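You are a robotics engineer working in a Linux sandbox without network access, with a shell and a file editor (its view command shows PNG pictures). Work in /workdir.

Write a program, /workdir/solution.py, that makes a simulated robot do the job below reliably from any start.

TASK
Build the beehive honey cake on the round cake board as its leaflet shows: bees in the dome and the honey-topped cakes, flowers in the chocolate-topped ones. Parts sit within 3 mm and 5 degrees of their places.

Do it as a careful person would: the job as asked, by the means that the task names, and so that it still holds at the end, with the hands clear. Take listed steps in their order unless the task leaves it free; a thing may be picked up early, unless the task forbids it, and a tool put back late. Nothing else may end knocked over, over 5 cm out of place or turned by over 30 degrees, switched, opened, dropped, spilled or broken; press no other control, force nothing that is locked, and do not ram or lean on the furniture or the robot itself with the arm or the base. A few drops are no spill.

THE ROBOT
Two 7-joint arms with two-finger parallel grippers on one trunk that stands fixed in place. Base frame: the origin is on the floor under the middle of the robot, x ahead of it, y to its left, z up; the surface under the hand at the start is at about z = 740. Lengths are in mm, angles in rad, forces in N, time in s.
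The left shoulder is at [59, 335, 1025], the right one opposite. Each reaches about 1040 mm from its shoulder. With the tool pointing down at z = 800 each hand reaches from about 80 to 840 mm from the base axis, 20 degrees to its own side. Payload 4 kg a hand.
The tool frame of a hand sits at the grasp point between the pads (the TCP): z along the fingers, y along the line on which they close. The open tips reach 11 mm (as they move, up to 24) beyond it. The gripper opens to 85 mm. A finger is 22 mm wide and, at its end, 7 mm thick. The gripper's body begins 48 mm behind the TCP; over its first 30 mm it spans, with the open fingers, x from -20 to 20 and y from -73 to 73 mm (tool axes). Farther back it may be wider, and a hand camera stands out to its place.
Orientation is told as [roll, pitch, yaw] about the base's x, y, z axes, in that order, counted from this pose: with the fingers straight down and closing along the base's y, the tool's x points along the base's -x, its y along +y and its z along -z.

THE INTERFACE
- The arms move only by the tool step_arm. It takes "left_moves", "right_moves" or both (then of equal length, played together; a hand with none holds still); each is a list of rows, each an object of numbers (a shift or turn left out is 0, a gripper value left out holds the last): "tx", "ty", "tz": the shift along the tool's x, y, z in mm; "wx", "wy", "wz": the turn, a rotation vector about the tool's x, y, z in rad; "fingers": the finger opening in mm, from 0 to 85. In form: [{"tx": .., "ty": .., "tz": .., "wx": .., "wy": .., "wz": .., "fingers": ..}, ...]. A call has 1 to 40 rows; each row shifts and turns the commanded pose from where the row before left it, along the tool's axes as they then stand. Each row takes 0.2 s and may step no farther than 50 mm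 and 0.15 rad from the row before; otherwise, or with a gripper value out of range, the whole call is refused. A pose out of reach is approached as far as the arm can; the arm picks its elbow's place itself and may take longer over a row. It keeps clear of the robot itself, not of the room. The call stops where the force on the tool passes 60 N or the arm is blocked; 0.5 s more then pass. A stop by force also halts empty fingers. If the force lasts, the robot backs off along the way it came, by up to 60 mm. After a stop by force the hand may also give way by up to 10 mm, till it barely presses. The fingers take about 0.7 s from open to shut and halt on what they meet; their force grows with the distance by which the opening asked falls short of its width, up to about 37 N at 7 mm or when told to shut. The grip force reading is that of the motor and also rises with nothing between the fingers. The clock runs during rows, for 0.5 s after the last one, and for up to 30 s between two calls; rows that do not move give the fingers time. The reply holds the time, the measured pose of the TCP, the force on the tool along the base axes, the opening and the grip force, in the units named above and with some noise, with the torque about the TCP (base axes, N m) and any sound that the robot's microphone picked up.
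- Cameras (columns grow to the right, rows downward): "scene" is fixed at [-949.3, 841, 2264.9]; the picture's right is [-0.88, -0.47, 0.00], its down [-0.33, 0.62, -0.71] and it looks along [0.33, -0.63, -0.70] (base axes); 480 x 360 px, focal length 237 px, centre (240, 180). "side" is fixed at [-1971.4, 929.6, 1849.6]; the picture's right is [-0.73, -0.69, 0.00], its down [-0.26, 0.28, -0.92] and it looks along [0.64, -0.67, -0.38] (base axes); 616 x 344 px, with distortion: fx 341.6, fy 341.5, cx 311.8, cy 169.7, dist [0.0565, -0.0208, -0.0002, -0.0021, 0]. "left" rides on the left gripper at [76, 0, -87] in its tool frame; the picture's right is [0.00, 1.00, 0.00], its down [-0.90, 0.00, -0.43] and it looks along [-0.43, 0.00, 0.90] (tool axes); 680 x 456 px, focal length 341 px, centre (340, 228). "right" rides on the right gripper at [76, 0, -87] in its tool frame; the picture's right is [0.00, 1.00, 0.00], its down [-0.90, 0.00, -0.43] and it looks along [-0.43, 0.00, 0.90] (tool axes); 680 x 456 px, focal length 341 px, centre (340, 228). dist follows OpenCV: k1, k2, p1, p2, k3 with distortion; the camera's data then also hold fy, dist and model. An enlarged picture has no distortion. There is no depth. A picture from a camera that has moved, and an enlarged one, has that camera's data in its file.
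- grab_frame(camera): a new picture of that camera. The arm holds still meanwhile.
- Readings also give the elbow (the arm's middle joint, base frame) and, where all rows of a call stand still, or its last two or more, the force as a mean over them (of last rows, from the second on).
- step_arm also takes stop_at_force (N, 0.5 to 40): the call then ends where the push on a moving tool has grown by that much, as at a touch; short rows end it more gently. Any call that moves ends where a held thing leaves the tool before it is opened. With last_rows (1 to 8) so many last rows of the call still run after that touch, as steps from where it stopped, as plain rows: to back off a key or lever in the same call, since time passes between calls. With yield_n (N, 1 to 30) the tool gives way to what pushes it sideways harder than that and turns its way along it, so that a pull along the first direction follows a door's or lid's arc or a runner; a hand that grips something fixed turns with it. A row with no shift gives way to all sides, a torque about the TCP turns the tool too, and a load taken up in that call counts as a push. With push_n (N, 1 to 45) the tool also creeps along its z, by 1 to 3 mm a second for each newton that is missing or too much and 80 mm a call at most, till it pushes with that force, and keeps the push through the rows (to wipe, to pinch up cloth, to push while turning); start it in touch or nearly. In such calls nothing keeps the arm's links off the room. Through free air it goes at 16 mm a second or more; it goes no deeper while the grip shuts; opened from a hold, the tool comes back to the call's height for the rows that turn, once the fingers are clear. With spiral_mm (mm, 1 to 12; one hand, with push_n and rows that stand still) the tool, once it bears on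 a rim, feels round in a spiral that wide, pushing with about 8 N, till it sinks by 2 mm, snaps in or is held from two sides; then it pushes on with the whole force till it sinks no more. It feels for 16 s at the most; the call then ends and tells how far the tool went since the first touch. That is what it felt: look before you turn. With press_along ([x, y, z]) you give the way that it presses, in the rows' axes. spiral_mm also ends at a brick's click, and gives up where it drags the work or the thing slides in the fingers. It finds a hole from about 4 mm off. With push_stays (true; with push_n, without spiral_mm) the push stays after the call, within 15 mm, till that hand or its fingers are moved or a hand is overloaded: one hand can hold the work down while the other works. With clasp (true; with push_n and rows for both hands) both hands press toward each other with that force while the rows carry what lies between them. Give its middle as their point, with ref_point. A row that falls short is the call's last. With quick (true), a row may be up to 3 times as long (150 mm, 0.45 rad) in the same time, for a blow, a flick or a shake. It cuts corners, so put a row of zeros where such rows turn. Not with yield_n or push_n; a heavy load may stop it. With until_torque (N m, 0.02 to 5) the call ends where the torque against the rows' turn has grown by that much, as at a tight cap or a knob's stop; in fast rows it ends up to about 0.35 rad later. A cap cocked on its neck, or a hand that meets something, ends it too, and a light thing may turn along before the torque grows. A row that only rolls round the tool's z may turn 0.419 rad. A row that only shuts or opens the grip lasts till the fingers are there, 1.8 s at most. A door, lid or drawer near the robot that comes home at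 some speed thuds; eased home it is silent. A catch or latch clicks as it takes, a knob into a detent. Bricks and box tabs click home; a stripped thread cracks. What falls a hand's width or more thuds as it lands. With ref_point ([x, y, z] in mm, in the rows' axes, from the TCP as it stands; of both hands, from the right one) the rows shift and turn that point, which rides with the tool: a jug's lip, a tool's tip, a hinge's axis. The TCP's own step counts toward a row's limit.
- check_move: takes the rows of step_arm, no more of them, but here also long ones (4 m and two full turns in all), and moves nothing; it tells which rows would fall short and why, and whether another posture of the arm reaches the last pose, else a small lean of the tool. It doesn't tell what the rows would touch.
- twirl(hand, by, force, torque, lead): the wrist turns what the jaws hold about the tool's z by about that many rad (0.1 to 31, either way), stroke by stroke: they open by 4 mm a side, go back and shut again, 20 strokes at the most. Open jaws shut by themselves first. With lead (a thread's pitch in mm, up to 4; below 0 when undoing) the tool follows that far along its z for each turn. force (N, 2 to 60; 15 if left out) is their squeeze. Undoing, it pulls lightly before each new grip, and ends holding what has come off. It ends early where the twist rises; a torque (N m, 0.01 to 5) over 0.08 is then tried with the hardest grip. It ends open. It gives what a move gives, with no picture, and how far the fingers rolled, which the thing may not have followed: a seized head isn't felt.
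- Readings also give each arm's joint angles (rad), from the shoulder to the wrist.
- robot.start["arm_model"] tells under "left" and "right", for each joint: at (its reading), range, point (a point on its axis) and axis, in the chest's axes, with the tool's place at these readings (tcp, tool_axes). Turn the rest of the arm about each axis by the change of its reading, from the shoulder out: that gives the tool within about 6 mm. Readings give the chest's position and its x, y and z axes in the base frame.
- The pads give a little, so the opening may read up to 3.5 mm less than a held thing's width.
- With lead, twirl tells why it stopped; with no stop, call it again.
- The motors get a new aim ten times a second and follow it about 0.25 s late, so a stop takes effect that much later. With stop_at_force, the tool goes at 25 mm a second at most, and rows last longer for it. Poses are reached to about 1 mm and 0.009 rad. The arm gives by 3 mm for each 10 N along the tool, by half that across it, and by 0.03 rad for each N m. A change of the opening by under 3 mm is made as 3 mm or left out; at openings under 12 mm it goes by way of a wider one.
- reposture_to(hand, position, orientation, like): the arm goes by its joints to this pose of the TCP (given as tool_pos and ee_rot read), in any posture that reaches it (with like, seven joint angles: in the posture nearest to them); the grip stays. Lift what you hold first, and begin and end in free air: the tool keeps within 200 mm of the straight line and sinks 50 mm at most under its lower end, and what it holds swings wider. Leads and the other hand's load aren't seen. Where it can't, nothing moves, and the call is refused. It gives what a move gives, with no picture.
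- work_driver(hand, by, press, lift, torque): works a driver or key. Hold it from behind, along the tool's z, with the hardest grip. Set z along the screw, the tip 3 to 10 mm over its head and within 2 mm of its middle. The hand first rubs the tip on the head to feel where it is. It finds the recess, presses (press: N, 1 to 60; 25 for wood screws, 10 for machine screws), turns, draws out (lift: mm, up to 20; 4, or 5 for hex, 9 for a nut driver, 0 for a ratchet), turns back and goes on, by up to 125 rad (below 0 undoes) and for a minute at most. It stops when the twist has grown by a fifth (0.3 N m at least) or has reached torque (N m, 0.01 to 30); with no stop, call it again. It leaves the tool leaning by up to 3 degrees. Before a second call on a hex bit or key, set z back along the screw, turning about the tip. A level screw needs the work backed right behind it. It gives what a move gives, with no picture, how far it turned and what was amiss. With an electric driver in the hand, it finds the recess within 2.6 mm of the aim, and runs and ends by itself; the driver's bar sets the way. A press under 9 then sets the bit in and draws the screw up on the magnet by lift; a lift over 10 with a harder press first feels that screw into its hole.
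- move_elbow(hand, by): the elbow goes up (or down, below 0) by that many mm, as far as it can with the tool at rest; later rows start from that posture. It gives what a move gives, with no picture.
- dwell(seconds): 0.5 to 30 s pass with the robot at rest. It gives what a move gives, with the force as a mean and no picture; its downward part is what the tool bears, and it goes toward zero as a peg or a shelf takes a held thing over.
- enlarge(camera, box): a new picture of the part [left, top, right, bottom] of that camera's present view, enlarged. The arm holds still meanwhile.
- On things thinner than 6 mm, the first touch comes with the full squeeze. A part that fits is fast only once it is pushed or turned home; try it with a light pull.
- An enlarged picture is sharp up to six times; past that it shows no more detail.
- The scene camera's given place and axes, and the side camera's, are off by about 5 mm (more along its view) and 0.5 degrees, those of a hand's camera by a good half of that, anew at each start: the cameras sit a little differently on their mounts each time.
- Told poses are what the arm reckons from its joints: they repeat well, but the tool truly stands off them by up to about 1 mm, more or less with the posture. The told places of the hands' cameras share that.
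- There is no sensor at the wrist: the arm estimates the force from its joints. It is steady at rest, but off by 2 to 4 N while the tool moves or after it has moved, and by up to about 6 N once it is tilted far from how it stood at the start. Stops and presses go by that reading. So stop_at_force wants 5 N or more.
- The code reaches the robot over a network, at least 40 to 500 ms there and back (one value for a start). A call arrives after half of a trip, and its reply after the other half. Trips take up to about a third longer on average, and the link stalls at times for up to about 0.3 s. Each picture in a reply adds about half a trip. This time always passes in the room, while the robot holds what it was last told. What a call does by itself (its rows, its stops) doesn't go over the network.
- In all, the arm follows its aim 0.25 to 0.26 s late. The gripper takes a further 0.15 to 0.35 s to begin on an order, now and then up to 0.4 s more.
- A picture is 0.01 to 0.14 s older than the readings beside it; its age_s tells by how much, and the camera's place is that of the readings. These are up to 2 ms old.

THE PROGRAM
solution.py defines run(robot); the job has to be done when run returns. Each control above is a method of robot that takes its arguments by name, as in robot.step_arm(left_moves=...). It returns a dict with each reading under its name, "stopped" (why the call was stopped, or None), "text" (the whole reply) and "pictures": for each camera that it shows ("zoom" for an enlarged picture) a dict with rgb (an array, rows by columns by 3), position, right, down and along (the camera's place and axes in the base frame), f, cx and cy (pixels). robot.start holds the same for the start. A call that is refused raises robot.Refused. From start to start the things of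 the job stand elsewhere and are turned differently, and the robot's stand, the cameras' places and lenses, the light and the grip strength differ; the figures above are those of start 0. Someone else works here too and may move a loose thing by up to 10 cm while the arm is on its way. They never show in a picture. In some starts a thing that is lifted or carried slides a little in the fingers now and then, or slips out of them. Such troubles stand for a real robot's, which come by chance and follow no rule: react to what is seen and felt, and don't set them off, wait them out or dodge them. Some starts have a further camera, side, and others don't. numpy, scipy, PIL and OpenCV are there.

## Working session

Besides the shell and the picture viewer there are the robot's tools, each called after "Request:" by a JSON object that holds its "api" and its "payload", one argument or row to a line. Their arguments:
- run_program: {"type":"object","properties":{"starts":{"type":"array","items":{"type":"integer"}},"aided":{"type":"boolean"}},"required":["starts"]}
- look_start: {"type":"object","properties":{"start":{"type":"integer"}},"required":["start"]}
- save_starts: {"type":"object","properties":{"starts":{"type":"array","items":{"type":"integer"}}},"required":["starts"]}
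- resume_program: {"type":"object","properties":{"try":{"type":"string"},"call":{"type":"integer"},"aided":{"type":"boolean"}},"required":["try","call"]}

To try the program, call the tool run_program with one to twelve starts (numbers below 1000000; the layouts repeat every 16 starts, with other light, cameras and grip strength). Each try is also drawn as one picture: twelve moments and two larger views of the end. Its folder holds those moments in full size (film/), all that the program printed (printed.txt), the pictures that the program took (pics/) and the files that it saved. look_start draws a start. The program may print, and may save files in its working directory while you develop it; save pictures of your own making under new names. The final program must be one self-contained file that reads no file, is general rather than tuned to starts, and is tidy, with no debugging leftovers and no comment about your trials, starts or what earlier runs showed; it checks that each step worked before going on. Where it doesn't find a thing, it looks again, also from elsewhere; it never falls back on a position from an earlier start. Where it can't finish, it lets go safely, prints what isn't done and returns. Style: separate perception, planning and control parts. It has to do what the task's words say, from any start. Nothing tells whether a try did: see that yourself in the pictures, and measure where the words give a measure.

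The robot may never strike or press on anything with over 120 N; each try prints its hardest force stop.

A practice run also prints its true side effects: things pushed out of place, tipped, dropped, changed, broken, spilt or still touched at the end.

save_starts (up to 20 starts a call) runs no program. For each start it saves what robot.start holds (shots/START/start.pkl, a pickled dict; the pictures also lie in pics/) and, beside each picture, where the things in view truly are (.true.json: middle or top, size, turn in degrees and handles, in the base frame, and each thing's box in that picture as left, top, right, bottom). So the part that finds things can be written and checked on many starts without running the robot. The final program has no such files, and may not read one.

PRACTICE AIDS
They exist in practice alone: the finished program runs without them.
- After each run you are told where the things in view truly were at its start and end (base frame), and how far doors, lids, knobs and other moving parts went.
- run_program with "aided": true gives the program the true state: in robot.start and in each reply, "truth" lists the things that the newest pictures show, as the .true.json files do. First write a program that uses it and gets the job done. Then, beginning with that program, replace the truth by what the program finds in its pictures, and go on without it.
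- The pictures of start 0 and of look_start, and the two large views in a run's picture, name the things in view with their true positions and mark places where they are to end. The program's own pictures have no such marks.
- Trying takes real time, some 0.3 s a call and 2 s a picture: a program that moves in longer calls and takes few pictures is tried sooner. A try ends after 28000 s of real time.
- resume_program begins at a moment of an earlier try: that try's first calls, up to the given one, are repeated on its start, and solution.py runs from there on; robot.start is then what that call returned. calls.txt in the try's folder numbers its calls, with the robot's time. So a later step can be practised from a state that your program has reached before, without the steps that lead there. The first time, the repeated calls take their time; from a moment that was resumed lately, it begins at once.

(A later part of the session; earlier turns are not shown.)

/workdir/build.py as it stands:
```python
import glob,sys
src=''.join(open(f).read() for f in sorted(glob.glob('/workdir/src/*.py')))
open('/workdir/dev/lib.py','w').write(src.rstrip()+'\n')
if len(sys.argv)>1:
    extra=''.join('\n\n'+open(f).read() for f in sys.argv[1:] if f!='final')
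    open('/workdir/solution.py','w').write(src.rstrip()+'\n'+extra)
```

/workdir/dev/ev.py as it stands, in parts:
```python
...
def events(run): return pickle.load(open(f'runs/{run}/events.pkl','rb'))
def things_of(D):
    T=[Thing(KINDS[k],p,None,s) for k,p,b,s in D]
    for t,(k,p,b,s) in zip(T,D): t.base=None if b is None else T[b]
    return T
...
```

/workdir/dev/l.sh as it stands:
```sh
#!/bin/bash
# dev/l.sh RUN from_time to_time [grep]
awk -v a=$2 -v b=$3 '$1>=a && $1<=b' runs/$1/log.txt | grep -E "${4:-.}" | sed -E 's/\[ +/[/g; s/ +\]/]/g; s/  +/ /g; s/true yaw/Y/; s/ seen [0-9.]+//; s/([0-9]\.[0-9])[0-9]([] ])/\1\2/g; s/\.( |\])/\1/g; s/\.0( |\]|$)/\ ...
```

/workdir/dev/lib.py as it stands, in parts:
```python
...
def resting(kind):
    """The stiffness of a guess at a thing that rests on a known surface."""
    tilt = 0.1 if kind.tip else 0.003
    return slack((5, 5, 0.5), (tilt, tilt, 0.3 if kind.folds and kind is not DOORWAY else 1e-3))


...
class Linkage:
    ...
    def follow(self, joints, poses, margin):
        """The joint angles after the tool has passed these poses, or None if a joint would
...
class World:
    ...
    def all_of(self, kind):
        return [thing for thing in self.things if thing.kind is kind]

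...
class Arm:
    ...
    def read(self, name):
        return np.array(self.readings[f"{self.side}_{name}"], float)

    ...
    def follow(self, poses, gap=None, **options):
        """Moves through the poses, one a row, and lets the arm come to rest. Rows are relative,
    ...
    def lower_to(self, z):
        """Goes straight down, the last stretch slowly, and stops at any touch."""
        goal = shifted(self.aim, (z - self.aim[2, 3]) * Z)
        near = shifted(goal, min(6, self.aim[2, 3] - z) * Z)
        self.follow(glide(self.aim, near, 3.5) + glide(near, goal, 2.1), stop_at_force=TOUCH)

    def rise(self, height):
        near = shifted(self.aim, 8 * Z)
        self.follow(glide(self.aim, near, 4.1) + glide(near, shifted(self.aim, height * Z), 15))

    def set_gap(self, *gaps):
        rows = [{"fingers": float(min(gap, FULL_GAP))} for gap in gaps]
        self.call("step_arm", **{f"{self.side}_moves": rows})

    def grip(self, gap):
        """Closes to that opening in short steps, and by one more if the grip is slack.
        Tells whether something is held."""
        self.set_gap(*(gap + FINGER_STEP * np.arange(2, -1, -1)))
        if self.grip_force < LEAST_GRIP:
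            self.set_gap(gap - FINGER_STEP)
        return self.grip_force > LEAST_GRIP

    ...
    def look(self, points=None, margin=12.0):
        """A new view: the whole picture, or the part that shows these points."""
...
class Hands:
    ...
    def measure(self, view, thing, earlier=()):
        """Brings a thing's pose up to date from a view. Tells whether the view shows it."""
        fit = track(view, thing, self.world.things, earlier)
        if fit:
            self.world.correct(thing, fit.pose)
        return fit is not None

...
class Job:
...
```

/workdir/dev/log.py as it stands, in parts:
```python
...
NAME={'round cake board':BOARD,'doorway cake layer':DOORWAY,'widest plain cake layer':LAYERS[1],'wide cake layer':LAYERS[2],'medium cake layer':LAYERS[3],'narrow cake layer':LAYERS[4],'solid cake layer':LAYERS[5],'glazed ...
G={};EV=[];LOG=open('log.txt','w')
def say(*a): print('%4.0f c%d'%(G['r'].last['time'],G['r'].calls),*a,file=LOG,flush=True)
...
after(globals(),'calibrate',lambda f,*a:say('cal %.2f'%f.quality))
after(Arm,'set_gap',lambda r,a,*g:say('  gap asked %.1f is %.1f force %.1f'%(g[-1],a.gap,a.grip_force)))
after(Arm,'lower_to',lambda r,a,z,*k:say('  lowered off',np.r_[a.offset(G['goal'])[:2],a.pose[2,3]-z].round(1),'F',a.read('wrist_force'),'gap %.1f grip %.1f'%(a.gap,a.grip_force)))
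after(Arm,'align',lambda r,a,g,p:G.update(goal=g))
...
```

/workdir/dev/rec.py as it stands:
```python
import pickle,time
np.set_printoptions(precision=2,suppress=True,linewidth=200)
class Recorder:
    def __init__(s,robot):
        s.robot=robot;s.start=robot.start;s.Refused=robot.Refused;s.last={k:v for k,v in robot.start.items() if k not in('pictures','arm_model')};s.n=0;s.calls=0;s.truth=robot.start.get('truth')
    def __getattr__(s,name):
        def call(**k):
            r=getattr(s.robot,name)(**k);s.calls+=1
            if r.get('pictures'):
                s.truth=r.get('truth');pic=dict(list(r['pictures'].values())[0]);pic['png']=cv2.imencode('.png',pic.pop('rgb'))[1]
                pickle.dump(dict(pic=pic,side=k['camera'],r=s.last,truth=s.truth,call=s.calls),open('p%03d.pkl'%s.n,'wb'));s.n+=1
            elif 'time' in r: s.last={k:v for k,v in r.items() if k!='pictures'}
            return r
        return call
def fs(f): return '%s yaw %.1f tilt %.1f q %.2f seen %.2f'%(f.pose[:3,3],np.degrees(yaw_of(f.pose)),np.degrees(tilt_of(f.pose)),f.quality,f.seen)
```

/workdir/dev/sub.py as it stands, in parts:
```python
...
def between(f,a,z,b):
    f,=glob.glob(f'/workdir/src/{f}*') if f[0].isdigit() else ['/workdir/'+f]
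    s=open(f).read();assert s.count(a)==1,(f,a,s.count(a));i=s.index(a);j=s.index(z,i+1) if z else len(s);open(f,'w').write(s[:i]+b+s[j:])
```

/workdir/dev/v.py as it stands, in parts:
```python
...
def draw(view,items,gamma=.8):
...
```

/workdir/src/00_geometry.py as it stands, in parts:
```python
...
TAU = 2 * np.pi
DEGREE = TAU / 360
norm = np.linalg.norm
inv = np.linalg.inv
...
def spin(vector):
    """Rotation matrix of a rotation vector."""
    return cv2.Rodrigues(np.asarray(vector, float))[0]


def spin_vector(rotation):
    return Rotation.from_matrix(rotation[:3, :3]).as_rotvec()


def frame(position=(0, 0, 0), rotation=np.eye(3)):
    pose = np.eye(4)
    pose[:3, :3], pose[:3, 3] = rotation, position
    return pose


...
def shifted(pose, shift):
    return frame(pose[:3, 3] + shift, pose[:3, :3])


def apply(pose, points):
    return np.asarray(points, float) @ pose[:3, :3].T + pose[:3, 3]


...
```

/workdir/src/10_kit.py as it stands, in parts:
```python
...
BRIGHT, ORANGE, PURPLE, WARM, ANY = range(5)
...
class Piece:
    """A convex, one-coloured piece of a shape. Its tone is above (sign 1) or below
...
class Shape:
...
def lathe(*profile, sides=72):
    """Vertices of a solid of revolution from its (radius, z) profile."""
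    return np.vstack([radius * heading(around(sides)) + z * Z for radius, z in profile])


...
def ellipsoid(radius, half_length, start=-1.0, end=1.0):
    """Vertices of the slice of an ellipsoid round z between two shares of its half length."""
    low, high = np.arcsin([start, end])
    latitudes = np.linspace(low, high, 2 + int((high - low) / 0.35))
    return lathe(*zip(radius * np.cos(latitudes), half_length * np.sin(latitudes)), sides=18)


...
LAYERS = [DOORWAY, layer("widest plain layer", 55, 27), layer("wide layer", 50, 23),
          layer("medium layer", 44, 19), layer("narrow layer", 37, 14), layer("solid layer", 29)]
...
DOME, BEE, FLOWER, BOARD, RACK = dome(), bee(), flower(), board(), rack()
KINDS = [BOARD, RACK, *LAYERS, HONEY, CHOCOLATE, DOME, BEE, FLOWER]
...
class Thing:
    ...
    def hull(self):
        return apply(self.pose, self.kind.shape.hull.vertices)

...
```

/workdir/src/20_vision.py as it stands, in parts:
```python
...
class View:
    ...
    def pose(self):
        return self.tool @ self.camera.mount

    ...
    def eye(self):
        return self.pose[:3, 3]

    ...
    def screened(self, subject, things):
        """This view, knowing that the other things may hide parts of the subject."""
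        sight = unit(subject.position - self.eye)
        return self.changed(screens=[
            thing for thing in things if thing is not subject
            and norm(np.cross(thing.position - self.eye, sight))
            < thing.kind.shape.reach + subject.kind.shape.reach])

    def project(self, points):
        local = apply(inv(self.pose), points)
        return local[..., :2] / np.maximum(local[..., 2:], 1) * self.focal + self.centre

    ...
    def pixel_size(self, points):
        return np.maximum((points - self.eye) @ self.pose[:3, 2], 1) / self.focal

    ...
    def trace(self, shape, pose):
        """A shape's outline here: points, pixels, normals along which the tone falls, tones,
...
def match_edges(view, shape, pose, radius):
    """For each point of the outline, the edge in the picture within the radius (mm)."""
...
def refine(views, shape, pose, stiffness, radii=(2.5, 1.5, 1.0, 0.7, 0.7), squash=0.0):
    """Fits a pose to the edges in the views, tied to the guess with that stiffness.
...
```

View /workdir/view/a.png

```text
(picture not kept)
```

```bash
cd /workdir; dev/l.sh 013_start2 150 511 "held|gap asked|CHECK|lowered" | grep -vE "force 0(\.[0-3])?$" | cut -d' ' -f4- | sed -E 's/ Y -?[0-9]+//; s/lowered off/low/; s/F \[[^]]*\] //' | paste -sd' ' | sed -E 's/(True|False) /\1\n/g; s/ turn / t/g; s/ foot [0-9]+//g; s/ tilt / T/g; s/held //g; s/gap asked //g'
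```

```text
p49 q 0.9 sq 0 d [0.5 0.1 2.2] t[1 1.1 0] ERR [-0.2 -0.3 -0.6] T2 p50 q 0.9 sq 0 d [0.4 0.1 0.4] t[0.1 0.7 0] ERR [-0.2 -1.1 -1.2] T1 low [0.6 -0.3 -0.5] gap 26.9 grip 3 CHECK doorway layer 0.6/2 True
low [-0.2 0.2 0.4] gap 38.4 grip 0 25.8 is 27.2 force 6.1 p55 q 1 sq 0.1 d [-0.1 0.2 0.7] t[1.1 -0.5 0] ERR [-0.1 0.1 -0.9] T1 p56 q 1 sq 0.1 d [0.1 0 0] t[0.2 -0 0] ERR [0 -0.2 -0.9] T1 low [0.1 0.3 -0] gap 26.9 grip 2.8 CHECK widest plain layer 0.4/0.3 True
low [-0.3 -1 -0.1] gap 38.4 grip 0 25.3 is 27.2 force 10.5 p60 q 1 sq 0.1 d [5.8 -0.1 2] t[-0.8 -0.6 -0.2] ERR [-0.7 0.3 -1.3] T1 p61 q 1 sq 0.1 d [-0.2 0 0.2] t[-0.1 -0.4 -0] ERR [-0.7 0.2 -1.6] T1 low [-0.2 0.2 -0] gap 25.8 grip 4.8 CHECK wide layer 0.4/0.4 True
low [0.5 0.3 0] gap 37.7 grip 0 24 is 25.5 force 7.6 p65 q 0.9 sq 0.1 d [-0.9 0.1 1.2] t[-0.3 -0.9 0] ERR [-0.3 0.7 -0.7] T0 p66 q 1 sq 0.1 d [-0.3 0 0.2] t[-0.3 -0.3 -0] ERR [-1.3 0.4 -1.3] T2 low [0.2 -0.5 0.8] gap 24.8 grip 3.1 CHECK medium layer 1.2/0.3 True
low [-0.1 0.1 0.2] gap 82.3 grip 0.1 69.5 is 69.7 force 1 66.5 is 67.3 force 2.9 p70 q 0.9 sq 0 d [-0.1 -0.1 0.1] t[-0 -0.6 -0] ERR [-0.5 -0 -1] T0 p71 q 1 sq 0 d [-0.1 -0 0] t[0.1 -0.1 0] ERR [-0.3 -0 -1.1] T1 low [0.5 -0.2 0.4] gap 67.3 grip 1.8 CHECK narrow layer 0.3/0.1 True
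low [0.3 0 0.2] gap 66 grip 0.2 53.5 is 54.1 force 1.9 p75 q 1 sq 0 d [-0.1 0.1 -0.2] t[-0.8 -0.6 -0.2] ERR [-0.4 0.6 -0.9] T0 p76 q 1 sq 0 d [-0 0 -0] t[-0.1 -0.2 -0] ERR [0.4 -0.2 -0.8] T1 low [0 0.3 -0.2] gap 54.1 grip 1.8 CHECK solid layer 0.5/0.5 True
low [-0.1 -0.1 -0.1] gap 47.9 grip 0 35.5 is 36.4 force 2.2 p80 q 0.7 sq 0.1 d [-1.3 0.2 1.9] t[0.1 1.1 0] ERR [-0.4 0.4 -2.1] T1 p81 q 0.7 sq 0.1 d [-0.4 -0.2 0.4] t[0.3 -0.3 0.1] ERR [-1 -0.1 -1.7] T1 low [-0 0.1 -1] gap 36.4 grip 2.5 CHECK dome 1.2/0.3 True
low [-0.5 0.5 -0.4] gap 52.7 grip 0 39.5 is 40.5 force 3 p85 q 1 sq 0 d [1.3 0.1 -0.1] t[-0 1.2 -0.5] ERR [-0.7 -0.7 1.9] T0 p86 q 0.9 sq 0.1 d [0.5 0 -0.9] t[-0 -0.2 0.1] ERR [-0.5 -0.8 2.7] T1 low [0.1 0.5 1.4] gap 40.5 grip 3 CHECK honey-topped cake 1.7/1 True
low [-0.1 -0.6 -0.2] gap 52.4 grip 0.1 39.5 is 40.1 force 2.6 p90 q 0.9 sq 0 d [0.9 -0 -0] t[-0.1 0.2 -0.1] ERR [0.7 -0.3 1.1] T0 p91 q 0.9 sq 0 d [0.2 -0 -0.1] t[0 0.1 -0] ERR [0.2 -1.3 0.3] T0 low [0.2 0.8 -0.2] gap 40.1 grip 3.2 CHECK honey-topped cake 1.4/0.2 True
low [0.5 0.7 -0] gap 52 grip 0.1 39.5 is 40.5 force 2.3 p95 q 0.8 sq 0.1 d [0.6 -0 -0.3] t[0.1 -0.2 0.8] ERR [0.3 -0.2 0.8] T0 p96 q 0.9 sq 0 d [-0.4 0.1 0.7] t[-0.1 0.6 -0.5] ERR [0.5 0.1 -0.7] T0 low [-0 0.1 -0.2] gap 40.5 grip 2.1 CHECK honey-topped cake 0.8/0.4 True
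low [-0.4 -0.5 -0.2] gap 52 grip 0 39.5 is 40.5 force 2.2 p100 q 0.9 sq 0 d [-0.2 0.2 0.4] t[-0.2 0.1 0.2] ERR [-0 -0.2 -0.4] T0 p101 q 0.9 sq 0 d [-0.5 -0.2 0] t[0.3 -0.7 -0.3] ERR [0.2 0.5 -1.2] T1 low [0.4 0.2 0.7] gap 40.5 grip 2.6 CHECK chocolate-topped cake 1.7/0.4 True
low [-0 0.2 -0.2] gap 52.4 grip 0 39.5 is 40.1 force 2.4 p105 q 0.9 sq 0 d [0.6 0.1 0.3] t[-0.1 0 0.6] ERR [-0.2 0.1 0.2] T0 p106 q 0.9 sq 0 d [-0.5 0.1 0.1] t[-0.3 -0.6 -0.2] ERR [-0.4 -0.3 0.2] T0 low [1.1 -0.2 0.6] gap 40.1 grip 2.3 CHECK chocolate-topped cake 1.4/0.4 True
low [-0 0.2 0.5] gap 52 grip 0.1 39.5 is 40.5 force 2.5 p110 q 0.9 sq 0 d [-0.7 0 0.7] t[-0.3 -0.1 0.1] ERR [0.3 0.5 -1] T0 p111 q 0.9 sq 0 d [0 0 -0.2] t[0 -0.2 -0.1] ERR [-0.6 0.4 -0] T0 low [0.5 0.2 0.1] gap 40.5 grip 2.7 CHECK chocolate-topped cake 1.5/0.3 True
```

```bash
cd /workdir; dev/l.sh 013_start2 511 634
```

```text
 511 c314 p112 chocolate [541.9 0.8 760.5] yaw 150.6 tilt 0.1 q 0.9 d [0.9 0.7 0.9] ERR [-0 0.9 0.5] Y -149 tilt 0 foot 760
 511 c314 CHECK chocolate-topped cake 1.5/0.3 True
 511 c314 FILL 12 chocolate-topped cake True
 511 c314 PLAN sugar bee [753 -405 747] 5s right cost 12.9 w34.4 lean 0 az 82 cam- > table lean 4 az 60 cam^
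 527 c318 p113 sugar bee [752 -404.3 747] yaw -96.1 tilt 87.3 q 0.8 d [-0.6 0.6 0.4] ERR [-0.1 0.6 -0.3] Y -98 tilt 90 foot 738
 529 c320 p114 sugar bee [752 -403.9 747.7] yaw -96.2 tilt 87.4 q 0.8 d [-0 0.4 0.8] ERR [-0.2 1 0.5] Y -98 tilt 90 foot 738
 532 c321 lowered off [-0.6 0 -0.9] F [0.9 -0.4 0.9] gap 42.5 grip 0
 533 c322 gap asked 32.9 is 34 force 2.5
 541 c325 p115 held q 0.9 sq 0 d [1.2 0 -1.1] turn [-0.6 -0 0.3] ERR [0.5 1.5 2.2] Y -135 tilt 93 foot 790
 542 c327 p116 held q 0.9 sq 0 d [0.4 0 -0.4] turn [-0.2 0.3 -0] ERR [1.1 2.1 2.4] Y -134 tilt 92 foot 759
 545 c328 lowered off [0.5 0.2 0.8] F [1 -0.9 0.9] gap 34 grip 2.3
 546 c329 gap asked 42.4 is 42.8 force 0
 548 c331 p117 sugar bee [419.9 98.9 747.3] yaw -132.8 tilt 86.9 q 0.9 d [-0.1 -1.1 0.4] ERR [-0.3 1.1 -0] Y -134 tilt 90 foot 738
 548 c331 PLAN sugar bee [420 99 747] 2s right cost 6.9 w23 lean 35 az -45 camv > hold lean 52 az 103 cam^
 554 c333 p118 sugar bee [418.5 98.6 747.1] yaw -128.2 tilt 89.2 q 0.8 d [-1.4 -0.3 -0.2] ERR [-1.5 0.9 0.1] Y -134 tilt 90 foot 738
 556 c335 p119 sugar bee [419.2 98 746.4] yaw -128.2 tilt 89.5 q 0.8 d [0.7 -0.6 -0.7] ERR [-0.8 0.4 -0.6] Y -134 tilt 90 foot 738
 560 c337 lowered off [0.4 0.2 0.6] F [0.5 -1.6 1.7] gap 30.9 grip 0
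 562 c338 gap asked 21.5 is 22.8 force 4
 568 c341 p120 held q 0.7 sq 0 d [0 -0.5 0.1] turn [0.8 -0.4 -0.6] ERR [0.1 0.4 0.6] Y -161 tilt 2 foot 836
 568 c341 p120 honey-top [621.5 -42.6 760.8] yaw -89.1 tilt 0.2 q 0.9 d [0.5 1.4 0.1] ERR [0.6 0.3 0.9] Y -149 tilt 0 foot 760
 570 c343 p121 held q 0.7 sq 0 d [0 -0 0] turn [0.2 -0.4 -0.4] ERR [0.2 0 0.1] Y -161 tilt 2 foot 796
 570 c343 p121 honey-top [621.3 -42.6 760.6] yaw -89 tilt 0.4 q 0.8 d [-0.1 -0 -0.2] ERR [0.5 0.3 0.7] Y -149 tilt 0 foot 760
 574 c345 lowered off [-0.1 -0.2 -0] F [1.5 -1.2 -0.2] gap 22.8 grip 3.6
 575 c346 gap asked 31 is 30.3 force 0.1
 577 c348 p122 sugar bee [621.3 -42.2 797.9] yaw -163 tilt 4.9 q 0.8 d [-0.3 0.4 -1.2] ERR [0.9 0.9 0.1] Y -160 tilt 1 foot 774
 577 c348 CHECK sugar bee 123.8/74 False
 577 c348 PLAN sugar bee [621 -42 798] 0s left cost 0.8 w22.9 lean 0 az -73 cam- > goal lean 5 az -93 cam-
 590 c352 p123 sugar bee [621.1 -42.1 797] yaw -164.2 tilt 5.3 q 0.7 d [-0.2 0.1 -0.9] ERR [0.8 1 -0.8] Y -160 tilt 1 foot 774
 592 c354 p124 sugar bee [621 -42.1 796.8] yaw -164.6 tilt 4.9 q 0.8 d [-0.1 0 -0.2] ERR [0.6 0.9 -1] Y -160 tilt 1 foot 774
 594 c355 lowered off [0.3 -0 -0.6] F [-0.2 1.8 1] gap 31.3 grip 0
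 596 c356 gap asked 21.4 is 22.8 force 4.5
 602 c359 p125 held q 0.8 sq 0 d [-0 0.4 -0.5] turn [-3.5 -0.3 0.1] ERR [-0.9 -0.2 -1.5] Y -85 tilt 5 foot 912
 602 c359 p125 dome [620.7 48.9 855.9] yaw -29.1 tilt 0.5 q 0.7 d [0.7 1.4 -0.2] ERR [-0.2 -0.1 -0] Y 179 tilt 0 foot 856
 604 c361 p126 held q 0.8 sq 0 d [0.2 0 -0.3] turn [-0.1 0 0.1] ERR [-0.7 0 -0.6] Y -85 tilt 2 foot 883
 604 c361 p126 dome [620.3 49 855.4] yaw -29.1 tilt 1.4 q 0.7 d [-0.4 0.1 -0.6] ERR [-0.5 -0.2 -0.6] Y 179 tilt 0 foot 856
 608 c363 lowered off [-0.2 0 0.5] F [-0.3 1.4 1.9] gap 22.8 grip 4.8
 609 c364 gap asked 30.9 is 31.3 force 0
 611 c366 p127 sugar bee [620.5 48.7 883.2] yaw -87.2 tilt 5.1 q 0.9 d [-0.1 0.3 -0.6] ERR [-0.4 0.3 -0.6] Y -84 tilt 1 foot 860
 611 c366 CHECK sugar bee 2.1/5.5 False
 611 c366 PLAN sugar bee [621 49 883] 0s left cost 0.6 w13.7 lean 0 az -87 cam- > goal lean 5 az -91 cam^
 615 c368 p128 sugar bee [620.7 49.9 881.3] yaw -82.9 tilt 6.2 q 0.8 d [0.1 1.2 -2] ERR [-0.4 1.6 -2.5] Y -84 tilt 1 foot 860
 616 c370 p129 sugar bee [620.7 50 881.4] yaw -83.2 tilt 6.6 q 0.7 d [0 0.2 0.1] ERR [-0.4 1.9 -2.4] Y -84 tilt 1 foot 860
 619 c371 lowered off [-0.6 -0.5 0.8] F [-1.8 1.4 0.1] gap 21.1 grip 0.1
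 621 c372 gap asked 12.2 is 13.9 force 4.6
 624 c375 p130 held q 0.8 sq 0 d [-1.5 0 1] turn [0.1 -0.2 0.3] ERR [0 3.2 -4.5] Y -90 tilt 6 foot 913
 624 c375 p130 dome [620.3 49.5 855.9] yaw -29.1 tilt 2 q 0.8 d [-0 0.5 0.5] ERR [-0.5 0.2 -0.1] Y 179 tilt 0 foot 856
 626 c377 p131 held q 0.7 sq 0 d [-0.2 0 0.3] turn [-0.2 0 -0.1] ERR [-0.5 3.1 -5.2] Y -90 tilt 6 foot 885
 626 c377 p131 dome [620.4 49.1 857.1] yaw -29.1 tilt 2.1 q 0.9 d [0.1 -0.4 1.2] ERR [-0.5 -0.3 1.1] Y 179 tilt 0 foot 856
 630 c379 lowered off [0.4 -0.6 0.7] F [-1.6 0.7 3.6] gap 13.9 grip 5.2
 631 c380 gap asked 21.7 is 21.8 force 0.1
 633 c382 p132 sugar bee NONE ERR [-1.5 10.2 -3.3] Y -91 tilt 44 foot 861
 633 c382 MISHAP the sugar bee isn't where it was
 633 c383 detect p133 2s [('sugar bee', [818.0, -77.0, 764])]
 633 c383 PLAN sugar bee [818 -77 764] 0s None
```

```bash
cd /workdir; cat > dev/state.py <<'EOF'
import sys
open('/workdir/dev/_state.py','w').write('STATE=%r\n'%open(f'/workdir/runs/{sys.argv[1]}/ck{sys.argv[2]}.pkl','rb').read())
EOF
python3 dev/state.py 013_start0 101
cat > dev/x1.py <<'EOF'
def tr(a,kind,tag):
    v=a.look();T=G['r'].truth;T=T['things'] if isinstance(T,dict) else T
    u=[u for u in T if NAME.get(u['name']) is kind][0]
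    say(tag,'p%d'%v.i,'z %.1f gap %.1f grip %.1f'%(a.pose[2,3],a.gap,a.grip_force),a.read('wrist_force'),u['centre'],u['yaw'],u['tilt'],u.get('size'))
def build(j):
    a=j.hands.active;k=LAYERS[1]
    a.grip(25.8);tr(a,k,'gripped')
    for dz in (4,4,14,14,14):
        try: a.follow([shifted(a.aim,dz*Z)])
        except Mishap: pass
        tr(a,k,'up')
    try: a.lower_to(a.aim[2,3]-49.5)
    except Exception: pass
    a.set_gap(38);a.rise(50);tr(a,k,'end');j.hands.measure(a.look(j.world.all_of(k)[0].hull),j.world.all_of(k)[0])
Job.build=build;Job.finish=lambda j:None
EOF
python3 build.py dev/rec.py dev/_state.py dev/log.py dev/x1.py;python3 -m dev.ev 013_start2 2 79 82 122 127 119 121
```

```text
(no output)
```

Request:
{"api": "resume_program", "payload": {
  "try": "013_start0",
  "call": 106,
  "aided": true
}}

```text
start 0: the program ran to its end; ended at 228 s after 19 calls; force stops 0; side effects: none; picture: runs/014_start0/film.png
truly, at the start (base frame, mm): round cake board middle [653.0, 95.0, 753.0], turned -89.0 degrees; doorway cake layer middle [458.0, 364.0, 748.0], turned 85.0 degrees; widest plain cake layer middle [754.0, 300.0, 748.0], turned -91.0 degrees; wide cake layer middle [845.0, 448.0, 748.0], turned 9.0 degrees; medium cake layer middle [611.0, 476.0, 748.0], turned 119.0 degrees; solid cake layer middle [865.0, -184.0, 748.0], turned -74.0 degrees; glazed cake dome middle [718.0, -277.0, 751.0], turned -153.0 degrees; honey-topped comb cake middle [614.0, -96.0, 756.0], turned 132.0 degrees; chocolate-topped comb cake middle [762.0, -102.0, 756.0], turned 165.0 degrees; honey-topped comb cake middle [949.0, -159.0, 756.0], turned 13.0 degrees; chocolate-topped comb cake middle [405.0, -113.0, 756.0], turned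 88.0 degrees; honey-topped comb cake middle [335.0, -245.0, 756.0], turned -17.0 degrees; chocolate-topped comb cake middle [623.0, -249.0, 756.0], turned -124.0 degrees; sugar bee middle [682.0, -129.0, 747.0], turned -154.0 degrees; sugar flower middle [617.0, -425.0, 756.0], turned -166.0 degrees; sugar bee middle [632.0, -383.0, 747.0], turned -91.0 degrees
truly, at the end (base frame, mm): round cake board middle [653.0, 95.0, 753.0], turned -89.0 degrees; doorway cake layer middle [653.0, 95.0, 768.0], turned -89.0 degrees; widest plain cake layer middle [753.0, 300.0, 748.0], turned -90.0 degrees; wide cake layer middle [845.0, 448.0, 748.0], turned 9.0 degrees; medium cake layer middle [611.0, 476.0, 748.0], turned 119.0 degrees; narrow cake layer middle [788.0, -430.0, 748.0], turned 140.0 degrees; solid cake layer middle [865.0, -184.0, 748.0], turned -74.0 degrees; honey-topped comb cake middle [614.0, -96.0, 756.0], turned 132.0 degrees; chocolate-topped comb cake middle [762.0, -102.0, 756.0], turned 165.0 degrees; honey-topped comb cake middle [949.0, -159.0, 756.0], turned 13.0 degrees; chocolate-topped comb cake middle [405.0, -113.0, 756.0], turned 88.0 degrees; honey-topped comb cake middle [335.0, -245.0, 756.0], turned -17.0 degrees; chocolate-topped comb cake middle [623.0, -249.0, 756.0], turned -124.0 degrees; sugar bee middle [632.0, -383.0, 747.0], turned -91.0 degrees; sugar flower middle [467.0, -95.0, 756.0], turned -105.0 degrees; beehive honey cake leaflet middle [931.0, 107.0, 873.0], turned -90.0 degrees
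```

View /workdir/view/a.png

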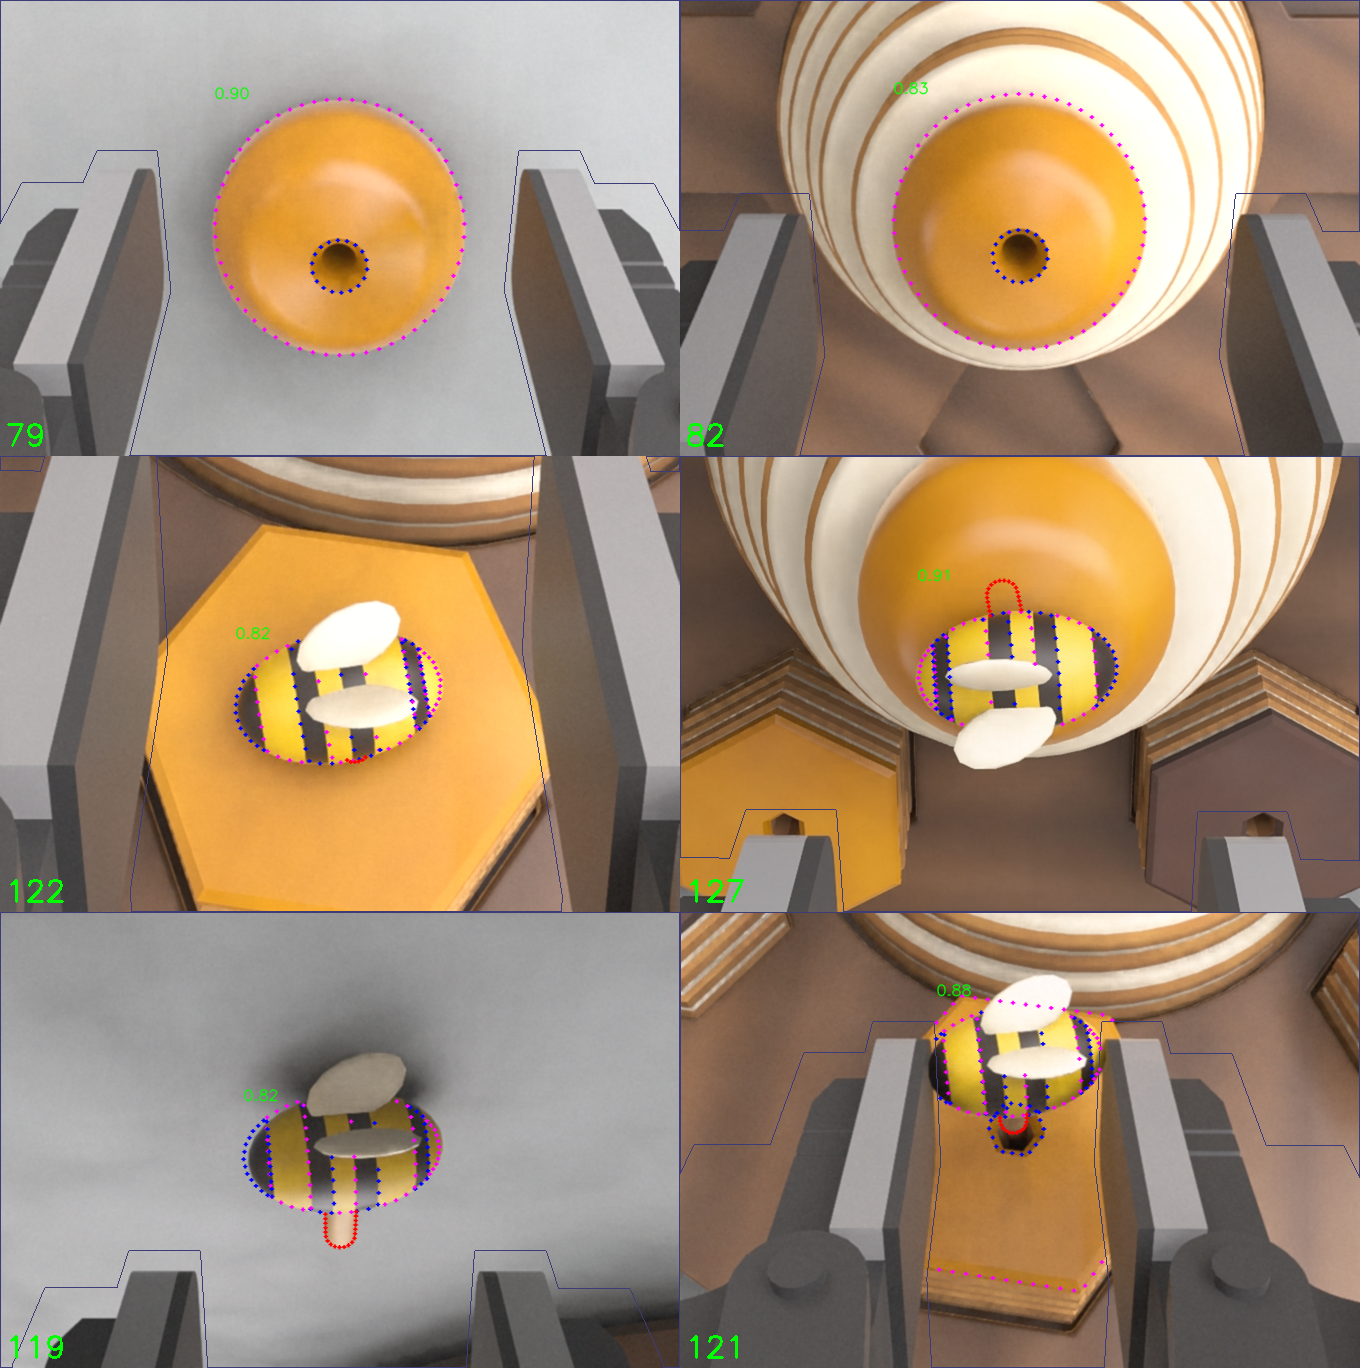

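```bash
cd /workdir; dev/l.sh 014_start0 0 999; dev/l.sh 013_start0 160 177 "gap asked"; python3 - <<'EOF'
from dev.v import *
for i in (52,53,63):
    r=ld(i,'013_start0')['r'];print(i,r['left_finger_gap'],r['left_grip_force'],[l for l in r['text'].split('\n') if 'left_' not in l and 'right_' not in l and 'chest' not in l])
print(Run('013_start0')[56].truth[0])
EOF
```

```text
 205 c3 gap asked 25.8 is 27.2 force 8.6
 205 c4 gripped p2 z 765.7 gap 27.2 grip 8.6 [-3.5 1.3 0.6] [753.0, 300.0, 748] -90 0 [110.0, 110.0, 16]
 208 c5 MISHAP stopped in row 3 (left hand): the held thing left the tool; the commanded pose is now the measured one
 208 c6 up p3 z 769.9 gap 34.7 grip 1.6 [-3 2.2 -0.7] [753.0, 300.0, 748] -90 0 [110.0, 110.0, 16]
 210 c8 up p4 z 773.8 gap 26.4 grip 4.4 [-3.9 1.8 -1.8] [753.0, 300.0, 752] -90 0 [110.0, 110.0, 16]
 212 c10 up p5 z 788.4 gap 26.4 grip 3.7 [-2 1.8 -1.9] [753.0, 300.0, 766] -90 0 [110.0, 110.0, 16]
 215 c12 up p6 z 801.6 gap 26.4 grip 3.9 [-2 2.8 -1] [753.0, 300.0, 779] -90 0 [110.0, 110.0, 16]
 217 c14 up p7 z 815.5 gap 26.4 grip 4.1 [-1 3 -0.8] [753.0, 300.0, 793] -90 0 [110.0, 110.0, 16]
 224 c16 gap asked 38 is 38.4 force 0
 226 c18 end p8 z 817.1 gap 38.4 grip 0.2 [-2 2.2 -1.5] [753.0, 300.0, 748] -90 0 [110.0, 110.0, 16]
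 226 c19 p9 widest pl [752.6 299.9 739.5] yaw 0 tilt 0.1 q 1 d [-1 -0.2 -0.2] ERR [-0.4 -0.1 -0.4] Y -90 tilt 0 foot 740
 226 c19 END cpu 1
 169 c89 gap asked 25.6 is 26.4 force 3.6
52 26.4 0.0 ['time: 209.2', "left joints allow a turn about the tool's z of: [3.491, -3.316]"]
53 38.4 0.0 ['time: 211.6', "left joints allow a turn about the tool's z of: [3.491, -3.316]"]
63 25.9 0.1 ['time: 262.3', "left joints allow a turn about the tool's z of: [3.665, -3.316]", 'stopped in row 5 (left hand): the held thing left the tool; the commanded pose is now the measured one']
{'name': 'round cake board', 'centre': [653.0, 95.0, 753.0], 'size': [252.0, 252.0, 26.0], 'yaw': -89.0, 'tilt': 0, 'foot_top_z': [740.0, 766.0]}
```

```bash
cd /workdir; python3 - <<'EOF'
from dev.sub import *
between('dev/x1.py','def build(j):','Job.build','''def build(j):
    a=j.hands.active;k=LAYERS[1];t=j.world.all_of(k)[0]
    for gaps in ([25.8],[31.9,28.85,25.8,25.8,25.8,22.7],[22.7],[28.85,25.8,22.7,19.6],[0]):
        a.set_gap(*gaps);a.call('dwell',seconds=2);g,f=a.gap,a.grip_force
        v=a.look(t.hull);f1=refine([v],k.shape,t.pose,resting(k),(5,4,3,2,1,.7),.1)
        a.set_gap(38);a.call('dwell',seconds=2)
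        v=a.look(t.hull);f2=refine([v],k.shape,t.pose,resting(k),(5,4,3,2,1,.7),.02)
        say('held gap %.1f force %.1f squash %.3f q %.2f; after %.3f q %.2f'%(g,f,f1.squash,f1.quality,f2.squash,f2.quality))
''')
EOF
python3 build.py dev/rec.py dev/_state.py dev/log.py dev/x1.py
```

```text
(no output)
```

Request:
{"api": "resume_program", "payload": {
  "try": "013_start0",
  "call": 106,
  "aided": true
}}

```text
start 0: the program ran to its end; ended at 259 s after 32 calls; force stops 0; side effects: hc layer2 broken; picture: runs/015_start0/film.png
truly, at the start (base frame, mm): round cake board middle [653.0, 95.0, 753.0], turned -89.0 degrees; doorway cake layer middle [458.0, 364.0, 748.0], turned 85.0 degrees; widest plain cake layer middle [754.0, 300.0, 748.0], turned -91.0 degrees; wide cake layer middle [845.0, 448.0, 748.0], turned 9.0 degrees; medium cake layer middle [611.0, 476.0, 748.0], turned 119.0 degrees; solid cake layer middle [865.0, -184.0, 748.0], turned -74.0 degrees; glazed cake dome middle [718.0, -277.0, 751.0], turned -153.0 degrees; honey-topped comb cake middle [614.0, -96.0, 756.0], turned 132.0 degrees; chocolate-topped comb cake middle [762.0, -102.0, 756.0], turned 165.0 degrees; honey-topped comb cake middle [949.0, -159.0, 756.0], turned 13.0 degrees; chocolate-topped comb cake middle [405.0, -113.0, 756.0], turned 88.0 degrees; honey-topped comb cake middle [335.0, -245.0, 756.0], turned -17.0 degrees; chocolate-topped comb cake middle [623.0, -249.0, 756.0], turned -124.0 degrees; sugar bee middle [682.0, -129.0, 747.0], turned -154.0 degrees; sugar flower middle [617.0, -425.0, 756.0], turned -166.0 degrees; sugar bee middle [632.0, -383.0, 747.0], turned -91.0 degrees
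truly, at the end (base frame, mm): round cake board middle [653.0, 95.0, 753.0], turned -89.0 degrees; doorway cake layer middle [653.0, 95.0, 768.0], turned -89.0 degrees; widest plain cake layer middle [753.0, 300.0, 748.0], turned -92.0 degrees; wide cake layer middle [845.0, 448.0, 748.0], turned 9.0 degrees; medium cake layer middle [611.0, 476.0, 748.0], turned 119.0 degrees; narrow cake layer middle [788.0, -430.0, 748.0], turned 140.0 degrees; solid cake layer middle [865.0, -184.0, 748.0], turned -74.0 degrees; honey-topped comb cake middle [614.0, -96.0, 756.0], turned 132.0 degrees; chocolate-topped comb cake middle [762.0, -102.0, 756.0], turned 165.0 degrees; honey-topped comb cake middle [949.0, -159.0, 756.0], turned 13.0 degrees; chocolate-topped comb cake middle [405.0, -113.0, 756.0], turned 88.0 degrees; honey-topped comb cake middle [335.0, -245.0, 756.0], turned -17.0 degrees; chocolate-topped comb cake middle [623.0, -249.0, 756.0], turned -124.0 degrees; sugar bee middle [632.0, -383.0, 747.0], turned -91.0 degrees; sugar flower middle [467.0, -95.0, 756.0], turned -105.0 degrees; beehive honey cake leaflet middle [931.0, 107.0, 873.0], turned -90.0 degrees
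```

```bash
cd /workdir; dev/l.sh 015_start0 0 999
```

```text
 205 c3 gap asked 25.8 is 28 force 10.3
 210 c6 gap asked 38 is 38.4 force 0.1
 213 c8 held gap 27.2 force 6.1 squash 0.104 q 0.92; after 0.034 q 1.00
 216 c9 gap asked 22.7 is 24.8 force 11.5
 222 c12 gap asked 38 is 38.1 force 0
 225 c14 held gap 24.3 force 7.8 squash 0.186 q 0.82; after 0.034 q 1.00
 227 c15 gap asked 22.7 is 24.8 force 12.4
 232 c18 gap asked 38 is 38.1 force 0.1
 236 c20 held gap 24.3 force 7.1 squash 0.182 q 1.00; after 0.033 q 1.00
 239 c21 gap asked 19.6 is 22.4 force 11.9
 244 c24 gap asked 38 is 38.1 force 0
 247 c26 held gap 22.4 force 11.2 squash 0.200 q 0.41; after 0.067 q 1.00
 250 c27 gap asked 0 is 20.8 force 36.8
 255 c30 gap asked 38 is 38.4 force 0.1
 258 c32 held gap 12.5 force 36.9 squash 0.192 q 0.05; after 0.174 q 0.07
 258 c32 END cpu 1
```

```bash
cd /workdir; cat > dev/ba.py <<'EOF'
# shape bundle adjustment from recorded close-ups
from dev.ev import *
from dev.s1 import NAME
def truth_of(v,k,p):
    c=[u for u in v.truth if NAME.get(u['name']) is k]
    return min(c,key=lambda u:norm(u['centre']-p[:3,3])) if c else None
def samples(runs,kind,held=True):
    for run in runs:
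        R=Run(run)
        for e in events(run):
            if e['fit'] is None: continue
            if e['ev']=='track' and e['i'] is not None and KINDS[e['things'][e['i']][0]] is kind:
                T=things_of(e['things']);t=T[e['i']];v=R[e['pic']].screened(t,T);p=e['fit'][0]
            elif e['ev']=='held' and held and KINDS[e['kind']] is kind: v=R[e['pic']];p=v.tool@e['fit'];t=None
            else: continue
            u=truth_of(v,kind,p);v.run=run
            if u: yield v,p,u,t
def gather(v,shape,pose,rad,buried=False):
    out=[]
    for i,p in enumerate(shape.pieces):
        if p.tone is None or buried and i==len(shape.pieces)-1: continue
        s=copy.copy(shape);s.pieces=tuple(q if q is p else (lambda c:(setattr(c,'tone',None),c)[1])(copy.copy(q)) for q in shape.pieces)
        m=match_edges(v,s,pose,rad)
        if m: out.append((i,m.normals*p.sign,m.pixels,m.weights))
    return out
def resid(v,V,pose,M):
    g=v.pixel_size(pose[:3,3])
    return np.concatenate([((v.project(apply(pose,V[i]))@n.T).max(0)-(n*q).sum(1))*g for i,n,q,w in M])
def nudge(p,d): return frame(p[:3,3]+d[:3],spin(d[3:])@p[:3,:3])
def adjust(make,th,S,rads=(1.5,1.2,1,.8,.6,.5,.5),sig=(.7,.7,.7,.015,.015,.01),ths=1.):
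    th=np.array(th,float);th0=th.copy();P=[s[1] for s in S];K=np.diag(1/np.square(sig))
    for rad in rads:
        sh=make(th);V=[p.vertices for p in sh.pieces];dV=[[p.vertices for p in make(th+.01*e).pieces] for e in np.eye(len(th))]
        H=np.eye(len(th))/np.square(ths);b=H@(th-th0);keep=[];allr=[]
        for j,(v,p0,bur) in enumerate(S):
            M=gather(v,sh,P[j],rad,bur)
            if not M: continue
            r=resid(v,V,P[j],M);w=np.concatenate([m[3] for m in M]);allr.append(r[w>.5]);w=w/(1+(r/max(.12,rad/4))**2)/.3**2
            A=np.array([(resid(v,d,P[j],M)-r)/.01 for d in dV]).T;B=np.array([(resid(v,V,nudge(P[j],1e-3*e),M)-r)/1e-3 for e in np.eye(6)]).T
            dr=np.r_[P[j][:3,3]-p0[:3,3],spin_vector(P[j]@inv(p0))]
            Bi=inv(B.T*w@B+K);AB=A.T*w@B;gb=B.T*w@r+K@dr
            H=H+A.T*w@A-AB@Bi@AB.T;b=b+A.T*w@r-AB@Bi@gb;keep.append((j,Bi,AB,gb))
        d=-np.linalg.solve(H,b);th=th+d
        for j,Bi,AB,gb in keep: P[j]=nudge(P[j],-Bi@(gb+AB.T@d))
        r=np.concatenate(allr)
    print('median |r| %.3f in .3: %.2f'%(np.median(abs(r)),np.mean(abs(r)<.3)),th.round(2).tolist())
    D=np.array([np.r_[p[:3,3]-s[1][:3,3],np.degrees(spin_vector(p@inv(s[1])))] for p,s in zip(P,S)]);print('pose mean',D.mean(0),'sd',D.std(0),len(S))
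    return th,P
def crop(v,shape,pose,r=22):
    im=draw(v,[(shape,pose)]);c=v.project(apply(pose,shape.hull.centre));h=r/v.pixel_size(pose[:3,3])
    return cv2.warpAffine(im,np.array([[170/h,0,170-c[0]*170/h],[0,170/h,170-c[1]*170/h]]),(340,340))
def sheet(ims,cols=4):
    ims=ims+[0*ims[0]]*(-len(ims)%cols);cv2.imwrite('view/a.png',np.vstack([np.hstack(ims[i:i+cols]) for i in range(0,len(ims),cols)]))
EOF
cat > dev/ba1.py <<'EOF'
from dev.ba import *
S=[]
for v,p,u,t in samples(['013_start2'],BEE):
    y=u['yaw']*DEGREE
    if u['tilt']<=2: Rm=spin(y*Z)
    elif abs(u['tilt']-90)<=1 and t: Rm=max((spin(y*Z)@spin(s*TAU/4*X) for s in(1,-1)),key=lambda r:np.trace(r.T@p[:3,:3]))
    else: continue
    if norm(spin_vector(frame(0*Z,Rm.T@p[:3,:3])))>.3: continue
    S.append((v,frame(u['centre']+Rm@(6.75*Z),Rm),bool(t and t.base)));size=u['size']
print(size,[s[0].i for s in S])
def ell(r,h,a,b):
    lat=np.linspace(*np.arcsin(np.clip([a,b],-1,1)),5);return lathe(*zip(r*np.cos(lat),h*np.sin(lat)),sides=24)
def make(t):
    r,h=t[:2];bd=np.r_[-h,t[2:9],h]/h;L=spin(TAU/4*Y).T
    P=[Piece(ell(r,h,a,b)@L,*((BRIGHT,-1) if i%2 else (ORANGE,1)),samples=30) for i,(a,b) in enumerate(zip(bd,bd[1:]))]
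    w=apply(frame(t[9:12],spin(-t[12]/5*Z)@spin(t[13]/5*Y)@spin(t[14]/5*X)),ellipsoid(1,1)*t[15:18])
    P+=[Piece(w*(1,s,1),ANY,samples=40) for s in(1,-1)]
    return Shape(*P,Piece(lathe((t[18],-6),(t[18],1.5-t[19]),(t[20],-t[19]),sides=16),ANY,samples=44))
th=[7,11.5,-9.6,-8,-3.6,-1,1.5,4.1,8.5,-1.8,3.3,8.2,1.75,0,3,6.3,3.6,.7,2,24,1.2]
th,P=adjust(make,th,S,rads=(2,1.5,1.5,1.2,1,.8,.6,.5,.5))
sheet([crop(S[j][0],make(th),P[j]) for j in np.linspace(0,len(S)-1,8).astype(int)])
EOF
time python3 -m dev.ba1
```

```text
[23.0, 14.0, 34.0] [113, 114, 117, 118, 119, 120, 121, 122, 123, 124, 126, 127, 128, 129, 134, 135, 138, 139, 140, 141, 142, 143, 144, 145]
median |r| 0.076 in .3: 0.94 [6.87, 11.42, -9.3, -7.59, -2.93, -0.39, 2.26, 4.7, 8.83, -1.75, 3.65, 8.1, 1.27, 1.35, 2.87, 6.12, 3.33, 0.7, 2.03, 23.79, 0.77]
pose mean [ 0.14  0.47 -0.13 -0.36  0.95 -0.25] sd [0.4  0.38 0.36 1.63 1.41 0.35] 24
real	0m7.977s
user	0m7.811s
sys	0m0.301s
```

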